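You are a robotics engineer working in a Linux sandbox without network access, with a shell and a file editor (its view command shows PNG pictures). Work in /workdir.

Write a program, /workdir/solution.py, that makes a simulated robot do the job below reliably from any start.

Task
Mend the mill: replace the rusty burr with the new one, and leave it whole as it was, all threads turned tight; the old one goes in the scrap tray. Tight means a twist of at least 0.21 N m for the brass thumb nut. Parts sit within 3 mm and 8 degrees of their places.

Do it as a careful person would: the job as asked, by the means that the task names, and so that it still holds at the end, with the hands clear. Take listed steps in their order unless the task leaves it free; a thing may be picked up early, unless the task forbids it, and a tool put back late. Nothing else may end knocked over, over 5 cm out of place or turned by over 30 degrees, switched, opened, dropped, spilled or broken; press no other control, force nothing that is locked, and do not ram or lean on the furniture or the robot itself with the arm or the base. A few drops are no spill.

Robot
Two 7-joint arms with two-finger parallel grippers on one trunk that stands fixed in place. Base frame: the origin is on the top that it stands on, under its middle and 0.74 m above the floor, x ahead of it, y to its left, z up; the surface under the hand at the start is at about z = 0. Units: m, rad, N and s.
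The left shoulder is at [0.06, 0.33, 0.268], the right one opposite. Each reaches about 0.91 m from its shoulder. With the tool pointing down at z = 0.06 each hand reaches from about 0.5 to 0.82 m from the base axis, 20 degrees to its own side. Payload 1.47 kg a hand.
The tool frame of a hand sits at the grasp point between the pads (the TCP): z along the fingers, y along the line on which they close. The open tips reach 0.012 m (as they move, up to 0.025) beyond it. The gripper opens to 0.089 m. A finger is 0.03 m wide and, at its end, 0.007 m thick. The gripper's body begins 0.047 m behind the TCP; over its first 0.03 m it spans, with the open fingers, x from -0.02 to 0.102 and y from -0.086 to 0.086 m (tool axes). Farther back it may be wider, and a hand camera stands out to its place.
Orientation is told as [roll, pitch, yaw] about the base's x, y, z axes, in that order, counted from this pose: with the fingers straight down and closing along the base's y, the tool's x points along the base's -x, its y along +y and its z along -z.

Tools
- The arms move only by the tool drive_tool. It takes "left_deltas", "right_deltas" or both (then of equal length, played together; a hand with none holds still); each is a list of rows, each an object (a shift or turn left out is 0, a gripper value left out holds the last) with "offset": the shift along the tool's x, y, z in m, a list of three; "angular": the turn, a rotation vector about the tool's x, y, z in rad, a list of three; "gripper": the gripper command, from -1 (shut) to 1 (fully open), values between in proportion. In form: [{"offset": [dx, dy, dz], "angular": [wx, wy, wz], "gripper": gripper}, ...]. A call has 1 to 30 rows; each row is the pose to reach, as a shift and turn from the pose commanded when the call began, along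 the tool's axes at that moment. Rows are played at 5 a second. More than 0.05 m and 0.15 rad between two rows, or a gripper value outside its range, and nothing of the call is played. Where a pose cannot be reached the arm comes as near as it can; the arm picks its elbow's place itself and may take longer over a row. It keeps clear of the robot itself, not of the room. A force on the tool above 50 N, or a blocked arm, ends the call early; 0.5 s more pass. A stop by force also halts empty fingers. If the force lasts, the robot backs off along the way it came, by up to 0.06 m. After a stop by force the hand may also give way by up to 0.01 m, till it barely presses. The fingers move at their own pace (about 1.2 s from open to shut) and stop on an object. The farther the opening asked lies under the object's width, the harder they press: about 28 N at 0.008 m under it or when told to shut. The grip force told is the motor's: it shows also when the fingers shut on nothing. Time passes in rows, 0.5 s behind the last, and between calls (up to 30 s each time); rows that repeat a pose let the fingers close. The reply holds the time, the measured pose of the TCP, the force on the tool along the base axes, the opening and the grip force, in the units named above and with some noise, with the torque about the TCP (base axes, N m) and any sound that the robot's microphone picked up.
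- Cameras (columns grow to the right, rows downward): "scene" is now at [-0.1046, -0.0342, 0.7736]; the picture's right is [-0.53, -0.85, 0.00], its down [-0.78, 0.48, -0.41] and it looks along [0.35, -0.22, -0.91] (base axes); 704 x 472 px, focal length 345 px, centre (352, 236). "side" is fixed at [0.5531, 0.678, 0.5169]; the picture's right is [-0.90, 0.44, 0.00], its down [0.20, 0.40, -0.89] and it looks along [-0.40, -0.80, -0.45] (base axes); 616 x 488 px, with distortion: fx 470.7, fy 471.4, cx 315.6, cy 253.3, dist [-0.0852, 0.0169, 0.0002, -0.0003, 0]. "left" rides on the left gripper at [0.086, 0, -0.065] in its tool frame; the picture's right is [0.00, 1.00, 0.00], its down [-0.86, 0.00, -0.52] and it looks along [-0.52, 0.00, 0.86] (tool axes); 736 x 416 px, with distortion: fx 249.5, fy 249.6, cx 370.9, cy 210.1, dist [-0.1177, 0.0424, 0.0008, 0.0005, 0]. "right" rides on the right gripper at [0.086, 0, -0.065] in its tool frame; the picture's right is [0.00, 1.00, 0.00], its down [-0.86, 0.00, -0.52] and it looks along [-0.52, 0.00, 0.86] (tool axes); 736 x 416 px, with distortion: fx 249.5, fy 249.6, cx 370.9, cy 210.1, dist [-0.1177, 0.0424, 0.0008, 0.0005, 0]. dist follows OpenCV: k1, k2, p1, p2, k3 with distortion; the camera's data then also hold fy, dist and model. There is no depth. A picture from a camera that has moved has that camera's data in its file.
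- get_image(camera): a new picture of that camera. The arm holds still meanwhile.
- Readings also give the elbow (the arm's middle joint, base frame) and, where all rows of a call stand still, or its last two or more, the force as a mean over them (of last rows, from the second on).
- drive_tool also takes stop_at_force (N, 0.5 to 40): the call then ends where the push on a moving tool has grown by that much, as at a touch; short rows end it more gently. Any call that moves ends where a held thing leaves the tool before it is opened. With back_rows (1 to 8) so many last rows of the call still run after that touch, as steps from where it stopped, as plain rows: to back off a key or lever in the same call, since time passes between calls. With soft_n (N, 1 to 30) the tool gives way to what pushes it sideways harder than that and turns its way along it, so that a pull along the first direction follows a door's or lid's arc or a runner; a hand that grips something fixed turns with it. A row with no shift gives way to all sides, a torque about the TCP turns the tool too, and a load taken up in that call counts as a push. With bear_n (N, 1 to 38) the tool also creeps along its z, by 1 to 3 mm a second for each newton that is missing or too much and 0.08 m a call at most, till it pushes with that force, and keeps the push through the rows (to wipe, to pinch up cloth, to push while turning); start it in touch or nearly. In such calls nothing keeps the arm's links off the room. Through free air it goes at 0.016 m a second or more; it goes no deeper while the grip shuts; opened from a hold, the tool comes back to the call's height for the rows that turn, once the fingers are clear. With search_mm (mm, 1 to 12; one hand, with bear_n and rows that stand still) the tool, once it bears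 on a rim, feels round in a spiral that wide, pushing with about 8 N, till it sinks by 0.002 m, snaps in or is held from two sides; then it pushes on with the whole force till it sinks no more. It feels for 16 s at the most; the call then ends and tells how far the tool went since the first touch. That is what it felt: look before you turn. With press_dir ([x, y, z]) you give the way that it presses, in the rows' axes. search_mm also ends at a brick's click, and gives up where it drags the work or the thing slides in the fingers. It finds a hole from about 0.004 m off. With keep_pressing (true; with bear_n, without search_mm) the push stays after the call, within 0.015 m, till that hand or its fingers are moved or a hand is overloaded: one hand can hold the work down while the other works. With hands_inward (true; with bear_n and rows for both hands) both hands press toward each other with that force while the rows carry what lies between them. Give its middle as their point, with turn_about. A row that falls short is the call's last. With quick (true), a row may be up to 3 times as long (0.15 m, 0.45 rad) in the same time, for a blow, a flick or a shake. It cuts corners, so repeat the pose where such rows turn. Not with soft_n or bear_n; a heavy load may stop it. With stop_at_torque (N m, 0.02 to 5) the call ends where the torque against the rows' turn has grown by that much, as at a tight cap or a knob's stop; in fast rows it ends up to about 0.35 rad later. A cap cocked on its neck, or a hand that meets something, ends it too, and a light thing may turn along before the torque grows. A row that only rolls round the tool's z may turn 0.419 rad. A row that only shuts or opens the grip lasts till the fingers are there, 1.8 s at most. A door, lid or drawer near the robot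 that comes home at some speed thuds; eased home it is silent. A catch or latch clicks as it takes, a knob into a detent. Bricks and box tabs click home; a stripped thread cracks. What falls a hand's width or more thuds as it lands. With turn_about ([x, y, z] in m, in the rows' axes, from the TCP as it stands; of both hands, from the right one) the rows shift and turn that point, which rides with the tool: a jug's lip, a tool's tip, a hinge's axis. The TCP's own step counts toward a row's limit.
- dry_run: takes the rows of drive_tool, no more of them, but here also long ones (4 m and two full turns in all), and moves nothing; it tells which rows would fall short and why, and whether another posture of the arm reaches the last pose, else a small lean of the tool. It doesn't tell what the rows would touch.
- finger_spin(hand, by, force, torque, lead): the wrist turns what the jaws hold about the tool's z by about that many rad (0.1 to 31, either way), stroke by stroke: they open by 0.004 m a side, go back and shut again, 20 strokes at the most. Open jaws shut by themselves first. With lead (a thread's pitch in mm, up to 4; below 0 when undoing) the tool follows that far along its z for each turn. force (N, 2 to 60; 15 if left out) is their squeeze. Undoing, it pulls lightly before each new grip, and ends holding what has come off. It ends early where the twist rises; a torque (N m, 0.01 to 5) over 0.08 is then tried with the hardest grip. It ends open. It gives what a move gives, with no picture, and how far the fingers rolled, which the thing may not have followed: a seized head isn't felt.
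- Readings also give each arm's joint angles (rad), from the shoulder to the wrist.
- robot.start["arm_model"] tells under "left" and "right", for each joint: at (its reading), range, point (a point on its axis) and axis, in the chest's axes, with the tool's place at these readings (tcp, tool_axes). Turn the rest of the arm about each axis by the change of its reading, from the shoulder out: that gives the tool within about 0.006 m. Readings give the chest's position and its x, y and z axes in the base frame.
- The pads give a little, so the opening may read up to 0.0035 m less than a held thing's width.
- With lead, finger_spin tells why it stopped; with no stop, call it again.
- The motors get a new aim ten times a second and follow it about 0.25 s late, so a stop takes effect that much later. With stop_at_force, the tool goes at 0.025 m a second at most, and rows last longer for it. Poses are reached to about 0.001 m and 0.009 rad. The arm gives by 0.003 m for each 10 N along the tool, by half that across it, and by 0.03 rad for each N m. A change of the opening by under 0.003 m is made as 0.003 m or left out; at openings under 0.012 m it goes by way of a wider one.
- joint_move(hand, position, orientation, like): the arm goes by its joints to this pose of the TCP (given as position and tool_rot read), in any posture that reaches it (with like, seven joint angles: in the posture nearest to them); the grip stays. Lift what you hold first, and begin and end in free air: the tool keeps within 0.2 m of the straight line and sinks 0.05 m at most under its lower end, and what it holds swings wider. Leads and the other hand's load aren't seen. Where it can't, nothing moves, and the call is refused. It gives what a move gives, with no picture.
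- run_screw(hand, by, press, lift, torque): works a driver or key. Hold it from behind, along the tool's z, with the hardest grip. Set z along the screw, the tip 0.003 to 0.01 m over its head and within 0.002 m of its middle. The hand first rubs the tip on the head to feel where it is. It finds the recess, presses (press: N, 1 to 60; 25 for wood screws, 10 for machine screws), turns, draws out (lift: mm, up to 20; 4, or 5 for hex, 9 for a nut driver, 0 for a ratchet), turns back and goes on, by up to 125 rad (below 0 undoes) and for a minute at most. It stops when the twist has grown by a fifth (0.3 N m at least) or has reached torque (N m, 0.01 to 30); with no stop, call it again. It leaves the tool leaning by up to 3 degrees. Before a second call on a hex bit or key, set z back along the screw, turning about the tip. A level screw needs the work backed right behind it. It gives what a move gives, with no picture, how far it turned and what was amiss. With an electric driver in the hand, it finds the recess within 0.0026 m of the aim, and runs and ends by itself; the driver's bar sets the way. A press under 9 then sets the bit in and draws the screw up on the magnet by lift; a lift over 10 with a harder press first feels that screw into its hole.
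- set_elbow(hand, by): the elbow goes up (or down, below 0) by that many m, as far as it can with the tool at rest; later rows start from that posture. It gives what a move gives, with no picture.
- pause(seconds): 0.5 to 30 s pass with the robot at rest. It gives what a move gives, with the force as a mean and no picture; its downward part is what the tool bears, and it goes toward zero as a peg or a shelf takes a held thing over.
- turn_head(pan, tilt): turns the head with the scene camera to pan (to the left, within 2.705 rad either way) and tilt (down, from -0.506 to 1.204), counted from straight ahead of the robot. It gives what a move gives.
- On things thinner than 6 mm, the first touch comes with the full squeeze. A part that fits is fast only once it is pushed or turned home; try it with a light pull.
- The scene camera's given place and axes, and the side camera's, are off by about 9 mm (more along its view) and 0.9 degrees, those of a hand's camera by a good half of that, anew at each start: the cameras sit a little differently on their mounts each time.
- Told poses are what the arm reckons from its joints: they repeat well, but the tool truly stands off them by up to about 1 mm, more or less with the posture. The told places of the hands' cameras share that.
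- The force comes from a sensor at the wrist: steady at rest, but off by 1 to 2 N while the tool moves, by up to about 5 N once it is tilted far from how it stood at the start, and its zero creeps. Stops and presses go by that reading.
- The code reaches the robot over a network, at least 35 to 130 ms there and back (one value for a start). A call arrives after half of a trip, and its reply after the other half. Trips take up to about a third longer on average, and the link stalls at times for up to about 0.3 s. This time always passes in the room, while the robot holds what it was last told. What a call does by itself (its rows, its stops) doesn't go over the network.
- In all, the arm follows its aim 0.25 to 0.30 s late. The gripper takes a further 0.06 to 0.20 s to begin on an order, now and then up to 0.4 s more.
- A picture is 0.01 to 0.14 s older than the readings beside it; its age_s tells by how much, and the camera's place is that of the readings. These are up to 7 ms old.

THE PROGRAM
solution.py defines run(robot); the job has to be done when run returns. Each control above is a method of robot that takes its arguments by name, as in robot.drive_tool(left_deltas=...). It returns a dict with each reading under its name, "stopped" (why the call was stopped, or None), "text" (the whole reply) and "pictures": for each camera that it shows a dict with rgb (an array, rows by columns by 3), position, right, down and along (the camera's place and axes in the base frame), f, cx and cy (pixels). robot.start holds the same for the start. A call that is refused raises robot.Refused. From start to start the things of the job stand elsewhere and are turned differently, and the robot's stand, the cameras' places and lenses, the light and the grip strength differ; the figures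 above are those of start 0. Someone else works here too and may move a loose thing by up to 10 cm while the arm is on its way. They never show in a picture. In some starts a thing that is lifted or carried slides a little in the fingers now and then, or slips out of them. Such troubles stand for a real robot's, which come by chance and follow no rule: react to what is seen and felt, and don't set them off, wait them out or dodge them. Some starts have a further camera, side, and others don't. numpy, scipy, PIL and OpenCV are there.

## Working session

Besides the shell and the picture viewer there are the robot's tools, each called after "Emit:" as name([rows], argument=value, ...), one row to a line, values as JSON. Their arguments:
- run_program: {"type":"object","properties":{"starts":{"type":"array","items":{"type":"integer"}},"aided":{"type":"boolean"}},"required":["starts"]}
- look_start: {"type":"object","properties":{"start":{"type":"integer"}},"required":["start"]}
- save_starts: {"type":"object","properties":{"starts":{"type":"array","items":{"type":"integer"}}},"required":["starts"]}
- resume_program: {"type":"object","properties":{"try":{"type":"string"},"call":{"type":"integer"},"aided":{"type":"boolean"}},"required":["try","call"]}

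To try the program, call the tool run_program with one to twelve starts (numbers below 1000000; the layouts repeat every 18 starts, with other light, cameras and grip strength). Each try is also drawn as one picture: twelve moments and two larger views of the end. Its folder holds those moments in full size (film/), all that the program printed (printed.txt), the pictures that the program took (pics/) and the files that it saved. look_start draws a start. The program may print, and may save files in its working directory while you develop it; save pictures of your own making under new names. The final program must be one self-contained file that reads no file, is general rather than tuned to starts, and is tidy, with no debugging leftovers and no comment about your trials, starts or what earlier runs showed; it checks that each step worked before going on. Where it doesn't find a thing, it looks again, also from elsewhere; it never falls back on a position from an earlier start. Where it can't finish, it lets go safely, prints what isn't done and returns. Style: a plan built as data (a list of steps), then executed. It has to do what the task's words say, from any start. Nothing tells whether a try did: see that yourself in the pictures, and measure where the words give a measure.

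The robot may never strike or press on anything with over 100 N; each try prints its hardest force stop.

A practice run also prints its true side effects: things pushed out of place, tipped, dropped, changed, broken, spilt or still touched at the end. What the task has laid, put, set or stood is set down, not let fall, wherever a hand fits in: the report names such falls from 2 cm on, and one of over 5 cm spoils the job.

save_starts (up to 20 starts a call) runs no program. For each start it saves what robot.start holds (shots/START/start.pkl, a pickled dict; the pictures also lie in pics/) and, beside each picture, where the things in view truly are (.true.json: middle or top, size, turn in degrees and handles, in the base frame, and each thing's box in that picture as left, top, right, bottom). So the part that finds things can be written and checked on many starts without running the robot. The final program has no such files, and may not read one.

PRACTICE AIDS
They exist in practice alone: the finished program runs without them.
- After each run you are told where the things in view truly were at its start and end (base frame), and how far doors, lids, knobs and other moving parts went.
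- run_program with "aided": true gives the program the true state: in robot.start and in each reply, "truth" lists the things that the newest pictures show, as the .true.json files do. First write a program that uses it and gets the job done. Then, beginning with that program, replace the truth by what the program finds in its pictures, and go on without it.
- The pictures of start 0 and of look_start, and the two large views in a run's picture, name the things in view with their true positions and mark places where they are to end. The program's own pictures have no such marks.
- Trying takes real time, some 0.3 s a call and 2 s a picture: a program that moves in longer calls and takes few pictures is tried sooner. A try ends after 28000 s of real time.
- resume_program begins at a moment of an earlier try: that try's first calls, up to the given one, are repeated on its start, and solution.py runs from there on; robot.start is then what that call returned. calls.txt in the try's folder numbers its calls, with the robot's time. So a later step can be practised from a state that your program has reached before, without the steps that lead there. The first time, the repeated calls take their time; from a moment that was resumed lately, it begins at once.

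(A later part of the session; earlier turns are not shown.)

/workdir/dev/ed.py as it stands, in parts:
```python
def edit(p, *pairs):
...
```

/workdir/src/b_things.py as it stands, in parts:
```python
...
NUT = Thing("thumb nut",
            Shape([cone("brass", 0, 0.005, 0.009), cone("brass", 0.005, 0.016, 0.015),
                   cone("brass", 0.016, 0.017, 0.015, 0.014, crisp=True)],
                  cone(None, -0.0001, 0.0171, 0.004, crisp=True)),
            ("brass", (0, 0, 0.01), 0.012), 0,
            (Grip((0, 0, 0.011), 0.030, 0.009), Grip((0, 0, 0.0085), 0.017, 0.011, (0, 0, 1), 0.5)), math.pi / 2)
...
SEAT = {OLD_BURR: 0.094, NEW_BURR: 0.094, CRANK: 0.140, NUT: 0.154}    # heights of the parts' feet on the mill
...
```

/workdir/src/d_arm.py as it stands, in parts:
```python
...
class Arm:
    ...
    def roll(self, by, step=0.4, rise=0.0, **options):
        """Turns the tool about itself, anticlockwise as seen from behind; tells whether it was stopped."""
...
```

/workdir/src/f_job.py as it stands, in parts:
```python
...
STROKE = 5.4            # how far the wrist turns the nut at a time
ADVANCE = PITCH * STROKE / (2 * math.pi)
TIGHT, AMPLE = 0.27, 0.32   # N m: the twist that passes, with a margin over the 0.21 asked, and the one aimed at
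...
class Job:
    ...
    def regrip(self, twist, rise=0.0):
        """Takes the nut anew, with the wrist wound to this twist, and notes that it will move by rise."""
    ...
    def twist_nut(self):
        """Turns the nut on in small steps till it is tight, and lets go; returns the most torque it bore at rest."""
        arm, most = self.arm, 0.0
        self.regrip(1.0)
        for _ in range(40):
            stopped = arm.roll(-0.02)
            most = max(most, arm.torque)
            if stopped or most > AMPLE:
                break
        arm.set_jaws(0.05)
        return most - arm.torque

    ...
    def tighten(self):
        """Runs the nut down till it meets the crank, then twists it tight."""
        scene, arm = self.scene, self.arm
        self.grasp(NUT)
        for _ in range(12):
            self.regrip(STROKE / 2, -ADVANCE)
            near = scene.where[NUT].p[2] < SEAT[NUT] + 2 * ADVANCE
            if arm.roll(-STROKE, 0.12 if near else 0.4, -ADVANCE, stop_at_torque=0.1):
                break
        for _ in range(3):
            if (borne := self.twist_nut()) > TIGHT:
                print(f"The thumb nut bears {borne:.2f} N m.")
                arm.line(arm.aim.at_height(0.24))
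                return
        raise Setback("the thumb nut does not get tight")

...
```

```bash
cd /workdir && cut -c1-190 runs/046_start321/log.txt | sed -n '14,150p' | grep -v 'pic '
```

```text
[355]     recognise thumb nut (747,-30,19) y53 t110 err(-1.4,0.4,1.1,0.0,7.1) credit 0.57 2.2s
[355] == start_nut
[361]   #19 go/15 p(447.4,-164.6,381.0) tw-0.01 ln(-0.00,-0.00) F(0.4,-0.2,0.0) Tz-0.02 w50.9 q3=-0.2 e(6,-34,57) 
[362]   #20 straighten/0 p(447.3,-164.9,380.5) tw-0.00 ln(-0.00,-0.00) F(0.2,0.0,0.0) Tz-0.02 w50.9 q3=0.0 e(6,-33,57) 
[363]   #22 set_jaws/1 p(446.7,-163.9,380.6) tw-0.01 ln(-0.00,-0.00) F(0.1,-0.2,0.2) Tz-0.02 w45.6 q3=0.0 e(6,-33,57) 
[366]   #23 go/15 p(662.1,-38.3,111.6) tw-0.45 ln(-0.43,-0.90) F(0.5,0.4,-0.1) Tz-0.07 w45.6 q3=0.3 e(25,-26,49) 
[366]     track thumb nut (748,-29,20) y52 t110 err(-0.8,0.8,1.8,0.0,7.1) credit 0.62 0.1s
[371]   #25 touch/19 p(740.7,-37.4,67.6) tw-0.40 ln(-0.39,-0.92) F(0.4,0.7,-0.8) Tz-0.12 w45.6 q3=0.3 e(30,-26,42) 
[371]     track thumb nut (748,-29,20) y51 t110 err(-0.6,0.7,1.8,0.0,7.1) credit 0.43 0.1s
[373]   #27 touch/9 p(741.1,-37.8,28.0) tw-0.40 ln(-0.39,-0.92) F(0.4,0.5,0.0) Tz-0.08 w45.6 q3=0.3 e(31,-25,40) 
[375]   #28 set_jaws/1 p(740.6,-37.6,28.4) tw-0.40 ln(-0.39,-0.92) F(-0.5,0.7,-0.4) Tz-0.06 w16.7 q3=0.3 e(31,-25,40) 
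[377]   #29 touch/6 p(740.8,-37.8,58.5) tw-0.40 ln(-0.39,-0.92) F(-0.2,0.7,-1.0) Tz-0.13 w16.7 q3=0.3 e(30,-26,42) 
[377]     track thumb nut (753,-30,52) y55 t111 err(2.1,1.5,4.8,0.0,20.9) credit 0.31 0.1s
[377]     track thumb nut (753,-30,51) y51 t108 err(2.0,1.4,4.5,0.0,18.0) credit 0.30 0.0s
[382]   #32 go/21 p(482.6,-33.9,54.4) tw0.72 ln(-0.49,-0.41) F(0.3,-0.1,-0.8) Tz-0.01 w16.7 q3=0.3 e(19,-25,52) 
[385]   #33 touch/14 p(482.4,-34.3,30.2) tw0.72 ln(-0.49,-0.41) F(-0.2,0.0,0.3) Tz-0.01 w16.7 q3=0.3 e(21,-25,51) S 11: the force on the tool changed by as much as was asked;
[386]   #34 set_jaws/1 p(482.5,-34.2,30.6) tw0.72 ln(-0.49,-0.41) F(1.6,0.1,1.4) Tz-0.05 w35.0 q3=0.3 e(21,-25,51) 
[388]   #35 release/6 p(436.1,-21.7,134.3) tw0.64 ln(-0.52,-0.37) F(0.1,0.3,-0.3) Tz-0.06 w35.0 q3=0.4 e(12,-28,56) 
[388]     track thumb nut (471,-32,15) y-101 t90 err(5.3,5.0,6.1,0.0,90.0) credit 0.22 0.1s
[391]   #38 views_from/14 p(481.5,-37.7,235.6) tw1.60 ln(-0.00,-0.00) F(0.4,0.0,0.4) Tz-0.01 w35.0 q3=0.4 e(14,-29,55) 
[395]   #41 views_from/13 p(482.5,-37.2,234.8) tw0.00 ln(-0.00,0.00) F(-0.2,-0.1,-0.3) Tz-0.01 w35.0 q3=0.3 e(14,-28,55) 
[398]   #44 views_from/13 p(482.4,-37.0,234.8) tw-1.60 ln(0.00,0.00) F(0.3,-0.2,-0.4) Tz-0.02 w35.0 q3=0.2 e(14,-28,55) 
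[398]     recognise thumb nut (476,-40,-1) y-0 t8 err(0.6,0.0,-1.5,0.0,7.9) credit 0.62 1.9s
[406]   #46 go/14 p(405.4,-90.5,380.0) tw0.00 ln(0.00,-0.00) F(0.2,0.2,0.3) Tz-0.03 w35.0 q3=0.2 e(5,-32,57) 
[407]   #47 straighten/0 p(405.4,-90.2,380.1) tw-0.00 ln(0.00,-0.00) F(0.3,-0.4,0.0) Tz-0.03 w35.0 q3=0.1 e(6,-33,57) 
[408]   #49 set_jaws/1 p(404.8,-90.6,380.0) tw-0.00 ln(0.00,-0.00) F(0.2,-0.1,0.4) Tz-0.03 w47.5 q3=0.1 e(6,-33,57) 
[413]   #50 go/21 p(475.3,-39.9,146.2) tw2.53 ln(-0.00,0.00) F(0.0,-0.3,0.4) Tz-0.03 w47.5 q3=-0.0 e(15,-26,54) 
[413]     track thumb nut (474,-39,0) y2 t0 err(0.2,0.1,-0.4,0.0,0.0) credit 0.78 0.1s
[417]   #52 touch/17 p(474.3,-38.8,66.5) tw2.52 ln(-0.00,0.00) F(0.1,0.0,0.1) Tz-0.02 w47.5 q3=-0.0 e(18,-24,53) 
[417]     track thumb nut (474,-39,0) y2 t0 err(0.4,0.2,-0.4,0.0,0.0) credit 0.78 0.1s
[420]   #54 touch/9 p(474.4,-38.9,26.8) tw2.52 ln(-0.00,0.00) F(0.1,-0.1,0.3) Tz-0.01 w47.5 q3=0.0 e(20,-23,51) 
[421]   #55 set_jaws/1 p(474.3,-38.9,26.9) tw2.52 ln(-0.00,0.00) F(0.1,-0.2,0.3) Tz-0.01 w29.3 q3=0.0 e(20,-23,51) 
[423]   #56 touch/6 p(474.2,-39.0,57.1) tw2.52 ln(-0.00,0.00) F(-0.2,-0.2,-0.8) Tz-0.02 w29.3 q3=0.0 e(19,-24,52) 
[427]   #57 go/14 p(228.8,60.6,204.0) tw2.70 ln(-0.00,0.01) F(0.2,-0.2,-0.4) Tz-0.02 w29.3 q3=0.3 e(6,-31,56) 
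[427]     track thumb nut (229,60,177) y45 t0 err(-0.4,0.2,0.8,0.0,0.5) credit 0.86 0.1s
[427]     track thumb nut (229,60,177) y43 t0 err(-0.2,0.4,0.5,0.0,0.1) credit 0.85 0.0s
[427]     track mill (230,61,0) y-105 t0 err(0.6,0.7,-0.0,-0.3,0.0) credit 0.66 0.1s
[428]   #59 line/1 p(229.6,61.2,203.9) tw2.70 ln(-0.00,0.01) F(0.9,-0.2,-0.9) Tz-0.02 w29.3 q3=0.3 e(6,-31,56) 
[430]   #60 touch/6 p(229.7,60.4,188.3) tw2.70 ln(-0.00,0.01) F(0.4,-0.4,0.5) Tz-0.02 w29.3 q3=0.3 e(6,-30,56) S 6: the force on the tool changed by as much as was asked; 
[431]   #61 offer_nut/5 p(229.7,60.4,188.3) tw2.70 ln(-0.00,0.01) F(1.1,-2.8,1.0) Tz0.0 w29.3 q3=0.3 e(6,-30,56) 
[436]   #62 offer_nut/20 p(229.4,59.7,187.7) tw0.02 ln(0.00,0.00) F(-0.2,-5.0,2.3) Tz0.02 w29.3 q3=0.5 e(6,-30,56) 
[440]   #63 offer_nut/20 p(229.3,60.7,187.0) tw-2.69 ln(-0.00,0.00) F(-0.2,-5.3,2.2) Tz0.0 w29.3 q3=0.6 e(5,-30,56) 
[442]   #64 is_caught/5 p(229.6,60.9,187.0) tw-2.69 ln(-0.00,-0.00) F(0.6,-4.6,-5.8) Tz-0.02 w29.3 q3=0.6 e(5,-30,56) 
[444]   #65 set_jaws/1 p(229.7,61.1,187.1) tw-2.69 ln(-0.00,-0.00) F(-0.1,-0.3,0.2) Tz-0.02 w47.1 q3=0.6 e(5,-30,56) 
[446]   #66 release/8 p(229.1,61.4,308.5) tw-2.69 ln(-0.00,-0.00) F(0.5,-0.1,0.1) Tz-0.03 w47.1 q3=0.6 e(3,-31,56) 
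[446] == tighten
[447]   #68 set_jaws/1 p(228.9,61.7,308.3) tw-2.69 ln(-0.00,-0.00) F(0.5,0.0,0.2) Tz-0.03 w47.1 q3=0.6 e(3,-31,56) 
[452]   #69 go/21 p(228.8,61.3,308.2) tw-0.05 ln(0.00,-0.00) F(0.3,-0.3,0.2) Tz-0.01 w47.1 q3=0.4 e(4,-32,56) 
[452]     track mill (229,60,0) y-105 t0 err(-0.5,0.4,-0.0,0.1,0.0) credit 0.67 0.1s
[452]     track thumb nut (229,60,161) y94 t0 err(-0.5,0.4,0.5,0.0,0.0) credit 0.70 0.0s
[456]   #71 touch/16 p(229.0,62.0,229.0) tw-0.05 ln(0.00,-0.00) F(0.4,-0.2,-0.1) Tz-0.02 w47.1 q3=0.4 e(5,-31,57) 
[456]     track mill (230,60,0) y-105 t0 err(-0.3,0.5,-0.0,-0.0,0.0) credit 0.69 0.2s
[456]     track thumb nut (230,61,161) y95 t0 err(-0.3,0.5,0.3,0.0,0.0) credit 0.73 0.0s
[459]   #73 touch/9 p(229.5,61.8,189.1) tw-0.05 ln(0.00,-0.00) F(0.2,-0.1,0.1) Tz-0.01 w47.1 q3=0.4 e(6,-30,56) 
[460]   #74 set_jaws/1 p(230.3,61.3,189.4) tw-0.05 ln(0.00,-0.00) F(2.5,-1.5,0.6) Tz-0.03 w29.3 q3=0.4 e(6,-30,57) 
[461]   #75 set_jaws/1 p(228.9,61.5,189.5) tw-0.05 ln(0.00,-0.00) F(0.4,0.1,0.0) Tz-0.02 w39.5 q3=0.4 e(6,-30,57) 
[463]   #76 roll/7 p(229.2,61.2,189.5) tw2.71 ln(0.01,-0.00) F(-0.2,-0.1,0.0) Tz-0.02 w39.5 q3=0.3 e(6,-31,56) 
[464]   #77 line/1 p(228.4,61.4,187.8) tw2.70 ln(0.00,-0.00) F(0.3,0.1,-0.1) Tz-0.02 w39.5 q3=0.3 e(6,-31,56) 
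[465]   #78 set_jaws/1 p(229.3,59.9,187.6) tw2.70 ln(0.00,-0.00) F(1.8,-3.1,0.6) Tz-0.05 w29.6 q3=0.3 e(6,-31,56) 
[469]   #79 roll/14 p(230.2,60.1,186.3) tw-1.99 ln(-0.00,-0.00) F(1.4,-0.5,0.3) Tz-0.04 w29.6 q3=0.6 e(5,-30,56) S 14: the torque grew by the amount asked; the commanded pos
[471]   #80 set_jaws/1 p(230.2,60.1,186.3) tw-1.99 ln(-0.00,-0.00) F(0.5,-0.2,0.2) Tz-0.01 w39.5 q3=0.6 e(5,-30,56) 
[473]   #81 roll/8 p(230.3,59.7,186.4) tw1.00 ln(-0.01,-0.00) F(0.3,-0.8,0.1) Tz0.0 w39.5 q3=0.4 e(6,-30,57) 
[474]   #82 line/1 p(229.2,60.9,187.1) tw1.01 ln(-0.00,0.00) F(0.3,-0.5,-0.2) Tz-0.01 w39.5 q3=0.4 e(6,-30,56) 
[475]   #83 set_jaws/1 p(229.4,60.9,187.0) tw1.01 ln(-0.00,0.00) F(0.4,-0.3,-0.2) Tz0.0 w29.3 q3=0.4 e(6,-30,56) 
[476]   #84 roll/1 p(229.4,60.9,187.0) tw0.99 ln(-0.00,0.00) F(0.0,-0.1,-0.1) Tz0.01 w29.3 q3=0.4 e(6,-30,56) 
[477]   #85 roll/1 p(229.4,60.9,187.0) tw0.97 ln(0.00,0.00) F(0.5,-0.4,0.1) Tz0.01 w29.3 q3=0.4 e(6,-30,56) 
[477]   #86 roll/1 p(229.4,61.0,187.0) tw0.95 ln(-0.00,0.00) F(0.6,-0.3,-0.3) Tz0.0 w29.3 q3=0.4 e(6,-30,56) 
[478]   #87 roll/1 p(229.4,61.0,187.0) tw0.93 ln(-0.00,0.00) F(0.4,-0.2,0.0) Tz0.01 w29.3 q3=0.4 e(6,-30,56) 
[479]   #88 roll/1 p(229.4,61.0,187.0) tw0.91 ln(-0.00,0.00) F(0.3,-0.1,0.2) Tz0.01 w29.3 q3=0.4 e(6,-30,56) 
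[480]   #89 roll/1 p(229.5,61.0,187.0) tw0.88 ln(-0.00,0.00) F(0.1,0.0,0.2) Tz0.02 w29.3 q3=0.4 e(6,-30,56) 
[480]   #90 roll/1 p(229.5,61.0,187.0) tw0.87 ln(-0.00,0.00) F(0.2,-0.2,0.1) Tz0.0 w29.3 q3=0.4 e(6,-30,56) 
[481]   #91 roll/1 p(229.5,61.0,187.0) tw0.84 ln(-0.00,0.00) F(0.7,-0.4,0.1) Tz0.01 w29.3 q3=0.4 e(6,-30,56) 
[482]   #92 roll/1 p(229.5,61.0,187.0) tw0.83 ln(-0.00,0.00) F(0.4,-0.3,0.2) Tz0.0 w29.3 q3=0.4 e(6,-30,56) 
[483]   #93 roll/1 p(229.5,61.0,187.0) tw0.81 ln(-0.00,0.00) F(0.6,-0.2,0.0) Tz0.01 w29.3 q3=0.4 e(6,-30,56) 
[483]   #94 roll/1 p(229.5,61.0,187.0) tw0.78 ln(0.00,0.00) F(0.6,-0.4,-0.2) Tz0.01 w29.3 q3=0.4 e(6,-30,56) 
[484]   #95 roll/1 p(229.5,61.0,187.0) tw0.77 ln(-0.00,0.00) F(0.4,-0.3,0.2) Tz0.01 w29.3 q3=0.4 e(6,-30,56) 
[485]   #96 roll/1 p(229.5,61.0,187.0) tw0.75 ln(0.00,0.00) F(0.6,-0.1,0.2) Tz0.01 w29.3 q3=0.4 e(6,-30,56) 
[486]   #97 roll/1 p(229.5,61.0,187.0) tw0.72 ln(-0.00,0.00) F(0.6,-0.1,0.3) Tz0.01 w29.3 q3=0.4 e(6,-30,56) 
[486]   #98 roll/1 p(229.5,61.0,187.0) tw0.71 ln(-0.00,0.00) F(0.4,-0.2,0.2) Tz0.0 w29.3 q3=0.4 e(6,-30,56) 
[487]   #99 roll/1 p(229.5,61.0,186.9) tw0.68 ln(-0.00,0.00) F(0.8,-0.3,0.1) Tz0.0 w29.3 q3=0.4 e(6,-30,56) 
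[488]   #100 roll/1 p(229.6,61.0,186.9) tw0.67 ln(-0.00,0.00) F(0.5,-0.5,0.1) Tz0.0 w29.3 q3=0.4 e(6,-30,56) 
[489]   #101 roll/1 p(229.6,61.0,186.9) tw0.65 ln(-0.00,0.00) F(0.6,-0.4,0.1) Tz0.0 w29.3 q3=0.4 e(6,-30,56) 
[490]   #102 roll/1 p(229.6,61.0,186.9) tw0.63 ln(-0.00,0.00) F(0.6,-0.1,0.2) Tz0.01 w29.3 q3=0.4 e(6,-30,56) 
[490]   #103 roll/1 p(229.6,61.0,186.9) tw0.61 ln(-0.00,0.00) F(0.4,-0.2,0.2) Tz0.0 w29.3 q3=0.4 e(6,-30,56) 
[491]   #104 roll/1 p(229.6,61.0,186.9) tw0.59 ln(-0.00,0.00) F(0.4,-0.5,0.3) Tz0.0 w29.3 q3=0.4 e(6,-30,56) 
[492]   #105 roll/1 p(229.6,61.0,186.9) tw0.57 ln(-0.00,0.00) F(0.1,-0.5,0.2) Tz0.01 w29.3 q3=0.4 e(6,-30,56) 
[492]   #106 roll/1 p(229.6,61.0,186.9) tw0.55 ln(-0.00,0.00) F(0.5,-0.2,-0.2) Tz0.0 w29.3 q3=0.4 e(6,-30,56) 
[493]   #107 roll/1 p(229.6,61.0,186.9) tw0.53 ln(-0.00,0.00) F(0.2,-0.4,0.0) Tz0.0 w29.3 q3=0.4 e(6,-30,56) 
[494]   #108 roll/1 p(229.7,61.0,186.9) tw0.50 ln(-0.00,0.00) F(0.3,-0.4,0.1) Tz0.01 w29.3 q3=0.4 e(6,-30,56) 
[495]   #109 roll/1 p(229.7,61.0,186.9) tw0.49 ln(-0.00,0.00) F(0.4,-0.2,0.1) Tz0.01 w29.3 q3=0.4 e(6,-30,56) 
[496]   #110 roll/1 p(229.7,61.0,186.9) tw0.47 ln(-0.00,0.00) F(0.2,-0.3,-0.2) Tz0.01 w29.3 q3=0.4 e(6,-30,56) 
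[496]   #111 roll/1 p(229.7,61.0,186.9) tw0.45 ln(0.00,0.00) F(-0.2,-0.4,0.1) Tz0.01 w29.3 q3=0.4 e(6,-30,56) 
[497]   #112 roll/1 p(229.7,61.0,186.9) tw0.43 ln(0.00,0.00) F(0.4,-0.3,0.2) Tz0.01 w29.3 q3=0.4 e(6,-30,56) 
[498]   #113 roll/1 p(229.7,61.0,186.9) tw0.40 ln(-0.00,0.00) F(0.3,-0.4,0.0) Tz0.01 w29.3 q3=0.4 e(6,-30,56) 
[499]   #114 roll/1 p(229.7,61.0,186.9) tw0.39 ln(0.00,0.00) F(3.1,1.6,0.1) Tz0.0 w29.3 q3=0.4 e(6,-30,56) 
[499]   #115 roll/1 p(229.7,61.0,186.9) tw0.36 ln(0.00,0.00) F(0.9,-0.2,-0.2) Tz0.0 w29.3 q3=0.4 e(6,-30,56) 
[500]   #116 roll/1 p(229.7,61.0,186.9) tw0.35 ln(-0.00,0.00) F(2.6,1.8,-0.2) Tz0.02 w29.3 q3=0.5 e(6,-30,56) 
[501]   #117 roll/1 p(229.7,61.0,186.9) tw0.33 ln(0.00,0.00) F(1.1,-0.2,0.2) Tz0.01 w29.3 q3=0.5 e(6,-30,56) 
[502]   #118 roll/1 p(229.7,61.0,186.9) tw0.30 ln(-0.00,0.00) F(2.9,1.8,-0.1) Tz0.01 w29.3 q3=0.5 e(6,-30,56) 
[502]   #119 roll/1 p(229.7,61.0,186.9) tw0.29 ln(-0.00,0.00) F(2.8,1.7,-0.2) Tz0.01 w29.3 q3=0.5 e(6,-30,56) 
[503]   #120 roll/1 p(229.7,61.0,186.9) tw0.26 ln(-0.00,0.00) F(3.1,1.4,0.2) Tz0.02 w29.3 q3=0.5 e(6,-30,56) 
[504]   #121 roll/1 p(229.7,61.0,186.9) tw0.25 ln(-0.00,0.00) F(2.7,1.7,0.0) Tz0.02 w29.3 q3=0.5 e(6,-30,56) 
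[505]   #122 roll/1 p(229.7,61.0,186.9) tw0.23 ln(-0.00,0.00) F(3.0,1.9,0.2) Tz0.02 w29.3 q3=0.5 e(6,-30,56) 
[505]   #123 roll/1 p(229.7,61.0,186.9) tw0.21 ln(-0.00,0.00) F(3.0,1.9,-0.1) Tz0.02 w29.3 q3=0.5 e(6,-30,56) 
[507]   #124 set_jaws/1 p(228.8,60.5,186.9) tw0.20 ln(-0.00,0.00) F(0.3,-0.3,-0.3) Tz-0.02 w50.5 q3=0.5 e(6,-30,56) 
[508]   #125 set_jaws/1 p(228.9,60.5,186.8) tw0.20 ln(-0.00,0.00) F(0.1,-0.2,-0.3) Tz-0.02 w40.3 q3=0.5 e(6,-30,56) 
[508]   #126 roll/2 p(229.5,61.1,186.8) tw1.00 ln(-0.00,-0.00) F(0.4,-0.2,0.0) Tz-0.01 w40.3 q3=0.4 e(6,-30,56) 
[509]   #127 line/1 p(229.4,60.6,186.8) tw1.00 ln(-0.00,-0.00) F(0.4,-0.1,0.1) Tz-0.01 w40.3 q3=0.4 e(6,-30,56) 
[511]   #128 set_jaws/1 p(229.5,60.7,186.9) tw1.00 ln(-0.00,-0.00) F(0.9,0.2,0.0) Tz-0.01 w30.0 q3=0.4 e(6,-30,56) 
[511]   #129 roll/1 p(229.5,60.7,186.9) tw0.98 ln(-0.00,-0.00) F(0.6,-0.1,0.1) Tz0.02 w30.0 q3=0.4 e(6,-30,56) 
[512]   #130 roll/1 p(229.5,60.7,186.9) tw0.96 ln(-0.00,-0.00) F(0.4,-0.2,-0.1) Tz0.01 w30.0 q3=0.4 e(6,-30,56) 
[513]   #131 roll/1 p(229.5,60.7,186.9) tw0.94 ln(-0.00,-0.00) F(0.5,-0.5,-0.2) Tz0.01 w30.0 q3=0.4 e(6,-30,56) 
[514]   #132 roll/1 p(229.5,60.7,186.9) tw0.93 ln(-0.00,-0.00) F(0.5,-0.3,-0.1) Tz0.0 w30.0 q3=0.4 e(6,-30,56) 
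[514]   #133 roll/1 p(229.5,60.7,186.8) tw0.90 ln(-0.00,-0.00) F(0.4,-0.1,0.0) Tz0.0 w30.0 q3=0.4 e(6,-30,56) 
[515]   #134 roll/1 p(229.5,60.7,186.8) tw0.88 ln(-0.00,-0.00) F(0.4,-0.6,-0.4) Tz0.01 w30.0 q3=0.4 e(6,-30,56) 
[516]   #135 roll/1 p(229.5,60.7,186.8) tw0.87 ln(-0.00,-0.00) F(0.8,-0.4,-0.1) Tz-0.01 w30.0 q3=0.4 e(6,-30,56) 
[517]   #136 roll/1 p(229.6,60.7,186.8) tw0.84 ln(-0.00,-0.00) F(0.6,-0.5,-0.1) Tz0.01 w30.0 q3=0.4 e(6,-30,56) 
[518]   #137 roll/1 p(229.6,60.7,186.8) tw0.82 ln(-0.00,-0.00) F(0.4,-0.2,0.2) Tz0.02 w30.0 q3=0.4 e(6,-30,56) 
[518]   #138 roll/1 p(229.6,60.7,186.8) tw0.80 ln(-0.00,-0.00) F(0.6,-0.3,0.1) Tz0.0 w30.0 q3=0.4 e(6,-30,56) 
[519]   #139 roll/1 p(229.6,60.7,186.8) tw0.78 ln(-0.00,-0.00) F(0.5,-0.1,0.0) Tz0.02 w30.0 q3=0.4 e(6,-30,56) 
[520]   #140 roll/1 p(229.6,60.7,186.8) tw0.77 ln(-0.00,-0.00) F(0.4,-0.2,-0.1) Tz0.01 w30.0 q3=0.4 e(6,-30,56) 
[520]   #141 roll/1 p(229.6,60.7,186.8) tw0.74 ln(-0.00,-0.00) F(0.3,-0.2,-0.2) Tz0.01 w30.0 q3=0.4 e(6,-30,56) 
[521]   #142 roll/1 p(229.6,60.7,186.8) tw0.73 ln(-0.00,-0.00) F(0.6,-0.4,0.1) Tz0.01 w30.0 q3=0.4 e(6,-30,56) 
[522]   #143 roll/1 p(229.6,60.7,186.8) tw0.70 ln(-0.00,-0.00) F(0.2,-0.3,0.2) Tz0.0 w30.0 q3=0.4 e(6,-30,56) 
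[523]   #144 roll/1 p(229.6,60.7,186.8) tw0.68 ln(-0.00,-0.00) F(0.0,-0.4,0.1) Tz0.0 w30.0 q3=0.4 e(6,-30,56) 
```

View /workdir/runs/046_start321/film.png

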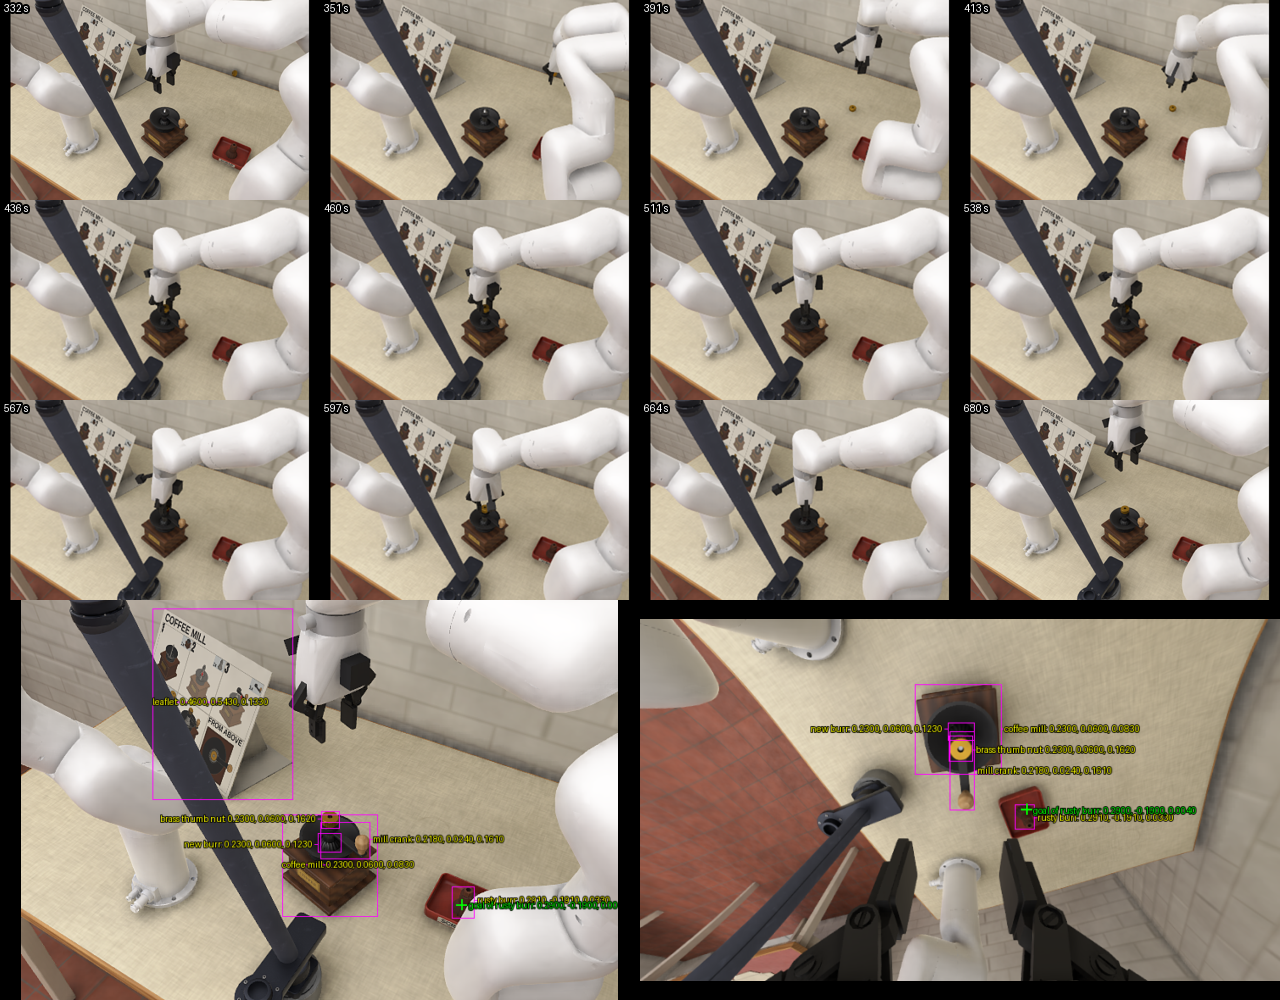

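```bash
cd /workdir && cut -c1-170 runs/046_start321/log.txt | sed -n '150,400p' | grep -v 'pic ' | grep -v 'roll/1 ' ; grep 'roll/1 ' runs/046_start321/log.txt | tail -22 | cut -c1-110
```

```text
[542]   #169 set_jaws/1 p(229.7,60.8,186.8) tw0.20 ln(-0.00,-0.00) F(0.3,-0.2,0.1) Tz-0.02 w50.2 q3=0.5 e(6,-30,56) 
[543]   #170 set_jaws/1 p(229.7,60.8,186.7) tw0.20 ln(-0.00,-0.00) F(0.5,-0.3,0.1) Tz-0.02 w39.9 q3=0.5 e(6,-30,56) 
[544]   #171 roll/2 p(229.1,60.5,186.6) tw1.00 ln(-0.00,-0.00) F(0.0,-0.3,-0.5) Tz-0.03 w39.9 q3=0.4 e(6,-30,56) 
[545]   #172 line/1 p(229.1,60.9,186.7) tw1.00 ln(-0.00,-0.00) F(0.5,-0.1,0.0) Tz-0.03 w39.9 q3=0.4 e(6,-30,56) 
[546]   #173 set_jaws/1 p(229.3,61.0,186.7) tw1.00 ln(-0.00,-0.00) F(1.4,0.4,0.1) Tz-0.02 w29.3 q3=0.4 e(6,-30,56) 
[578]   #214 set_jaws/1 p(228.8,60.6,186.6) tw0.19 ln(-0.00,-0.00) F(0.5,-0.3,-0.3) Tz-0.01 w50.5 q3=0.5 e(6,-30,56) 
[578] !! setback: the thumb nut does not get tight
[579]   #215 set_jaws/1 p(229.1,60.5,186.6) tw0.19 ln(-0.00,-0.00) F(0.4,-0.1,-0.3) Tz-0.01 w68.4 q3=0.5 e(6,-30,56) 
[581]   #216 touch/9 p(228.9,60.7,227.0) tw0.19 ln(-0.00,-0.00) F(0.3,0.1,-0.2) Tz-0.03 w68.4 q3=0.5 e(5,-31,56) 
[583]   #218 set_jaws/1 p(228.9,60.7,226.5) tw0.19 ln(-0.00,0.00) F(0.4,0.2,-0.3) Tz-0.02 w48.3 q3=0.5 e(5,-31,56) 
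[584]   #219 go/3 p(229.2,60.6,306.3) tw-0.04 ln(0.00,-0.00) F(0.7,0.3,-0.3) Tz-0.04 w48.3 q3=0.5 e(4,-32,56) 
[584]     track mill (229,60,0) y-105 t0 err(-0.6,0.5,-0.0,0.1,0.0) credit 0.66 0.1s
[584]     track thumb nut (230,60,159) y93 t0 err(-0.5,0.3,-0.3,0.0,0.0) credit 0.71 0.0s
[588]   #221 touch/17 p(229.7,60.7,226.5) tw-0.04 ln(0.00,0.00) F(0.6,0.0,0.2) Tz-0.02 w48.3 q3=0.5 e(4,-31,56) 
[588]     track mill (230,60,0) y-105 t0 err(-0.5,0.3,-0.0,-0.0,0.0) credit 0.69 0.2s
[588]     track thumb nut (230,61,160) y95 t0 err(-0.2,0.5,0.1,0.0,0.0) credit 0.74 0.0s
[591]   #223 touch/8 p(229.4,60.8,186.7) tw-0.04 ln(0.00,0.00) F(0.7,0.2,-0.2) Tz-0.02 w48.3 q3=0.5 e(6,-30,56) 
[592]   #224 set_jaws/1 p(229.9,60.5,186.8) tw-0.04 ln(0.00,0.00) F(2.2,-1.0,0.1) Tz-0.04 w30.0 q3=0.5 e(6,-30,56) 
[593]   #225 set_jaws/1 p(229.4,60.7,186.7) tw-0.04 ln(0.00,-0.00) F(0.2,0.3,0.0) Tz-0.02 w39.9 q3=0.5 e(6,-30,56) 
[595]   #226 roll/7 p(229.4,61.0,186.4) tw2.70 ln(0.00,0.00) F(0.8,-0.4,0.1) Tz-0.01 w39.9 q3=0.4 e(6,-30,57) 
[596]   #227 line/1 p(229.2,61.0,186.5) tw2.70 ln(0.00,0.00) F(0.5,-0.4,0.1) Tz-0.01 w39.9 q3=0.4 e(6,-30,57) 
[597]   #228 set_jaws/1 p(229.7,60.3,186.5) tw2.70 ln(0.00,0.00) F(2.3,-1.9,0.2) Tz-0.02 w29.6 q3=0.4 e(6,-30,56) 
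[602]   #229 roll/14 p(229.6,60.2,185.3) tw-2.71 ln(-0.00,0.00) F(1.1,-2.9,0.7) Tz0.01 w29.6 q3=0.7 e(5,-30,56) 
[603]   #230 set_jaws/1 p(229.6,60.6,185.4) tw-2.70 ln(-0.00,0.00) F(0.5,0.1,0.1) Tz-0.02 w39.5 q3=0.7 e(5,-30,56) 
[606]   #231 roll/14 p(229.5,60.7,185.4) tw2.70 ln(-0.00,-0.00) F(0.5,0.3,-0.4) Tz-0.02 w39.5 q3=0.4 e(6,-30,56) 
[607]   #232 line/1 p(229.4,60.9,185.4) tw2.70 ln(-0.00,-0.00) F(0.7,0.2,-0.3) Tz-0.02 w39.5 q3=0.4 e(6,-30,56) 
[608]   #233 set_jaws/1 p(229.6,60.6,185.4) tw2.70 ln(-0.00,-0.00) F(1.5,-1.0,-0.1) Tz-0.03 w29.3 q3=0.4 e(6,-30,56) 
[612]   #234 roll/14 p(229.7,60.7,184.4) tw-2.70 ln(0.00,0.00) F(0.9,0.2,-0.2) Tz-0.02 w29.3 q3=0.7 e(5,-30,56) 
[614]   #235 set_jaws/1 p(229.8,60.7,184.5) tw-2.70 ln(0.00,-0.00) F(0.3,0.3,-0.2) Tz-0.01 w40.3 q3=0.7 e(5,-30,56) 
[617]   #236 roll/14 p(229.6,60.8,184.2) tw2.70 ln(-0.00,-0.00) F(0.5,0.1,0.3) Tz-0.01 w40.3 q3=0.4 e(6,-30,56) 
[618]   #237 line/1 p(229.5,60.9,184.4) tw2.70 ln(-0.00,-0.00) F(0.5,0.2,0.5) Tz0.0 w40.3 q3=0.4 e(6,-30,56) 
[619]   #238 set_jaws/1 p(229.8,60.5,184.4) tw2.70 ln(-0.00,-0.00) F(1.8,-1.3,0.5) Tz-0.02 w30.0 q3=0.4 e(6,-30,56) 
[623]   #239 roll/14 p(229.7,60.6,183.1) tw-2.70 ln(0.00,0.00) F(1.0,1.2,0.0) Tz0.01 w30.0 q3=0.6 e(5,-30,56) 
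[624]   #240 set_jaws/1 p(229.7,60.6,183.2) tw-2.70 ln(0.00,0.00) F(0.4,0.3,0.0) Tz-0.02 w39.9 q3=0.6 e(5,-30,56) 
[628]   #241 roll/14 p(228.6,60.6,183.0) tw2.70 ln(-0.00,-0.00) F(0.7,-0.1,0.1) Tz-0.01 w39.9 q3=0.3 e(6,-30,56) 
[628]   #242 line/1 p(228.7,60.6,183.3) tw2.69 ln(-0.00,-0.00) F(0.7,0.0,0.0) Tz-0.01 w39.9 q3=0.3 e(6,-30,56) 
[630]   #243 set_jaws/1 p(229.3,60.1,183.4) tw2.70 ln(-0.01,0.00) F(2.0,-1.8,0.5) Tz-0.03 w29.6 q3=0.3 e(6,-30,56) 
[639]   #244 roll/30 p(230.2,60.6,182.4) tw-0.83 ln(-0.00,-0.00) F(2.9,2.9,-0.1) Tz0.01 w29.6 q3=0.5 e(6,-30,56) 
[643]   #245 roll/16 p(229.8,60.2,182.0) tw-2.71 ln(-0.00,0.01) F(1.7,-2.7,0.8) Tz0.02 w29.6 q3=0.7 e(5,-30,56) 
[644]   #246 set_jaws/1 p(229.2,61.0,181.9) tw-2.70 ln(-0.00,0.01) F(0.7,0.5,-0.1) Tz-0.03 w39.5 q3=0.7 e(5,-30,56) 
[648]   #247 roll/14 p(229.5,61.2,182.0) tw2.70 ln(-0.01,-0.00) F(0.6,-0.1,0.1) Tz-0.03 w39.5 q3=0.4 e(6,-30,56) 
[648]   #248 line/1 p(229.4,61.2,181.9) tw2.70 ln(-0.01,-0.00) F(0.6,0.0,0.0) Tz-0.03 w39.5 q3=0.4 e(6,-30,56) 
[650]   #249 set_jaws/1 p(229.7,60.9,182.1) tw2.70 ln(-0.01,0.00) F(2.2,-1.8,0.3) Tz-0.04 w28.9 q3=0.4 e(6,-30,56) 
[660]   #250 roll/30 p(229.2,60.2,181.3) tw-0.82 ln(0.00,0.00) F(0.5,0.3,0.2) Tz0.06 w28.9 q3=0.6 e(6,-30,56) 
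[661]   #251 roll/16 p(229.2,60.3,181.3) tw-0.94 ln(0.00,0.00) F(0.4,0.4,0.1) Tz-0.14 w28.9 q3=0.6 e(6,-30,56) S 3: the torque grew by the amount asked; the commanded pos
[662]   #252 set_jaws/1 p(229.3,60.2,181.3) tw-0.93 ln(0.00,0.00) F(0.7,0.3,0.0) Tz-0.02 w40.3 q3=0.6 e(6,-30,56) 
[664]   #253 roll/5 p(230.0,60.5,181.4) tw1.00 ln(0.00,0.00) F(0.6,0.5,0.1) Tz-0.03 w40.3 q3=0.5 e(6,-30,56) 
[665]   #254 line/1 p(229.4,60.6,181.0) tw1.01 ln(-0.00,0.00) F(0.6,0.2,-0.2) Tz-0.03 w40.3 q3=0.5 e(6,-30,56) 
[666]   #255 set_jaws/1 p(229.5,60.7,181.0) tw1.01 ln(-0.00,0.00) F(1.1,0.9,-0.4) Tz-0.02 w29.6 q3=0.5 e(6,-30,56) 
[675]   #266 set_jaws/1 p(229.6,60.7,180.9) tw0.81 ln(0.00,0.00) F(0.8,0.2,0.0) Tz-0.02 w49.8 q3=0.5 e(6,-30,56) 
[675] !! The thumb nut bears 0.35 N m.
[676]   #267 line/2 p(229.5,60.4,240.4) tw0.81 ln(0.00,0.00) F(0.5,0.4,-0.3) Tz-0.02 w49.8 q3=0.5 e(4,-31,56) 
[676] == inspect
[678]   #268 go/7 p(229.3,61.2,240.0) tw0.00 ln(0.00,0.00) F(0.5,0.4,-0.3) Tz-0.01 w49.8 q3=0.5 e(4,-31,56) 
[678]     track mill (230,60,0) y-105 t0 err(-0.3,0.5,-0.0,0.2,0.0) credit 0.69 0.2s
[678]     track crank (229,60,138) y-107 t1 err(0.2,0.4,-0.9,0.6,1.0) credit 0.64 0.1s
[678]     track mill (229,61,0) y-105 t0 err(-1.0,0.7,-0.0,0.1,0.0) credit 0.69 0.2s
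[678]     track thumb nut (229,61,155) y96 t0 err(-0.9,0.7,1.0,0.0,0.0) credit 0.70 0.0s
[678] == withdraw
[680]   #271 go/5 p(227.0,55.3,379.8) tw0.01 ln(0.00,0.00) F(0.3,0.5,-0.3) Tz-0.01 w49.8 q3=0.5 e(3,-32,56) 
[568]   #202 roll/1 p(229.6,61.1,186.6) tw0.41 ln(-0.00,-0.00) F(3.0,1.3,0.2) Tz0.01 w29.3 q3=0.5 e(6,-30,56) 
[569]   #203 roll/1 p(229.6,61.1,186.6) tw0.39 ln(-0.00,-0.00) F(3.4,2.1,-0.1) Tz0.01 w29.3 q3=0.5 e(6,-30,56)
[570]   #204 roll/1 p(229.6,61.1,186.6) tw0.38 ln(-0.00,-0.00) F(3.5,2.3,-0.1) Tz0.0 w29.3 q3=0.5 e(6,-30,56) 
[571]   #205 roll/1 p(229.6,61.1,186.6) tw0.35 ln(-0.00,-0.00) F(3.5,1.9,-0.1) Tz0.02 w29.3 q3=0.5 e(6,-30,56)
[571]   #206 roll/1 p(229.7,61.2,186.6) tw0.33 ln(-0.00,-0.00) F(2.9,2.0,-0.1) Tz0.02 w29.3 q3=0.5 e(6,-30,56)
[572]   #207 roll/1 p(229.6,61.1,186.6) tw0.32 ln(-0.00,-0.00) F(3.3,2.1,-0.2) Tz0.02 w29.3 q3=0.5 e(6,-30,56)
[573]   #208 roll/1 p(229.6,61.1,186.6) tw0.29 ln(-0.00,-0.00) F(3.4,2.3,0.0) Tz0.02 w29.3 q3=0.5 e(6,-30,56) 
[574]   #209 roll/1 p(229.7,61.1,186.6) tw0.27 ln(-0.00,-0.00) F(3.0,1.8,0.2) Tz0.02 w29.3 q3=0.5 e(6,-30,56) 
[574]   #210 roll/1 p(229.7,61.1,186.6) tw0.25 ln(-0.00,-0.00) F(3.3,2.0,0.1) Tz0.01 w29.3 q3=0.5 e(6,-30,56) 
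[575]   #211 roll/1 p(229.7,61.1,186.6) tw0.24 ln(-0.00,-0.00) F(3.1,2.5,0.0) Tz0.01 w29.3 q3=0.5 e(6,-30,56) 
[576]   #212 roll/1 p(229.7,61.1,186.6) tw0.21 ln(-0.00,-0.00) F(3.2,2.6,0.1) Tz0.01 w29.3 q3=0.5 e(6,-30,56) 
[577]   #213 roll/1 p(229.7,61.1,186.6) tw0.20 ln(-0.00,-0.00) F(3.1,2.4,-0.2) Tz0.0 w29.3 q3=0.5 e(6,-30,56) 
[667]   #256 roll/1 p(229.5,60.7,181.0) tw1.00 ln(0.00,0.00) F(0.9,0.4,-0.3) Tz0.14 w29.6 q3=0.5 e(6,-30,56) 
[668]   #257 roll/1 p(229.5,60.7,181.0) tw0.98 ln(0.00,0.00) F(1.1,0.1,0.3) Tz0.15 w29.6 q3=0.5 e(6,-30,56) 
[668]   #258 roll/1 p(229.5,60.7,180.9) tw0.95 ln(0.00,0.00) F(1.0,0.3,0.1) Tz0.18 w29.6 q3=0.5 e(6,-30,56) 
[669]   #259 roll/1 p(229.5,60.7,180.9) tw0.94 ln(0.00,0.00) F(0.8,0.3,-0.1) Tz0.19 w29.6 q3=0.5 e(6,-30,56) 
[670]   #260 roll/1 p(229.5,60.7,180.9) tw0.92 ln(0.00,0.00) F(0.5,0.3,0.2) Tz0.19 w29.6 q3=0.5 e(6,-30,56) 
[670]   #261 roll/1 p(229.5,60.7,180.9) tw0.90 ln(0.00,0.00) F(0.4,0.4,0.4) Tz0.24 w29.6 q3=0.5 e(6,-30,56) 
[671]   #262 roll/1 p(229.6,60.7,180.9) tw0.88 ln(0.00,0.00) F(0.5,0.3,0.3) Tz0.25 w29.6 q3=0.5 e(6,-30,56) 
[672]   #263 roll/1 p(229.6,60.7,180.9) tw0.86 ln(0.00,0.00) F(0.8,0.1,0.2) Tz0.28 w29.6 q3=0.5 e(6,-30,56) 
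[673]   #264 roll/1 p(229.6,60.7,180.9) tw0.84 ln(0.00,0.00) F(0.9,0.4,0.0) Tz0.31 w29.6 q3=0.5 e(6,-30,56) 
[674]   #265 roll/1 p(229.6,60.7,180.9) tw0.82 ln(0.00,0.00) F(0.7,0.0,-0.1) Tz0.33 w29.6 q3=0.5 e(6,-30,56) 
```

```bash
cd /workdir && python3 - <<'E'
import sys; sys.path.insert(0,'dev'); from ed import edit
edit('f_job.py',
("""        for _ in range(40):
            stopped = arm.roll(-0.02)
            most = max(most, arm.torque)
            if stopped or most > AMPLE:
                break
""","""        for step in range(40):
            stopped = arm.roll(-0.02)
            most = max(most, arm.torque)
            runs_free = step > 15 and most < 0.08
            if stopped or runs_free or most > AMPLE:
                break
"""),
("""        for _ in range(12):
            self.regrip(STROKE / 2, -ADVANCE)
            near = scene.where[NUT].p[2] < SEAT[NUT] + 2 * ADVANCE
            if arm.roll(-STROKE, 0.12 if near else 0.4, -ADVANCE, stop_at_torque=0.1):
                break
        for _ in range(3):
            if (borne := self.twist_nut()) > TIGHT:
""","""        for _ in range(14):
            self.regrip(STROKE / 2, -ADVANCE)
            near = scene.where[NUT].p[2] < SEAT[NUT] + 2 * ADVANCE
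            resists = arm.roll(-STROKE, 0.12 if near else 0.4, -ADVANCE, stop_at_torque=0.1)
            if resists and (borne := self.twist_nut()) > TIGHT:
"""))
E
awk 'length>120' src/*.py; cp -r src dev/src_047; dev/mk.sh dev/hooks.py
```

```text
1728 solution.py
```

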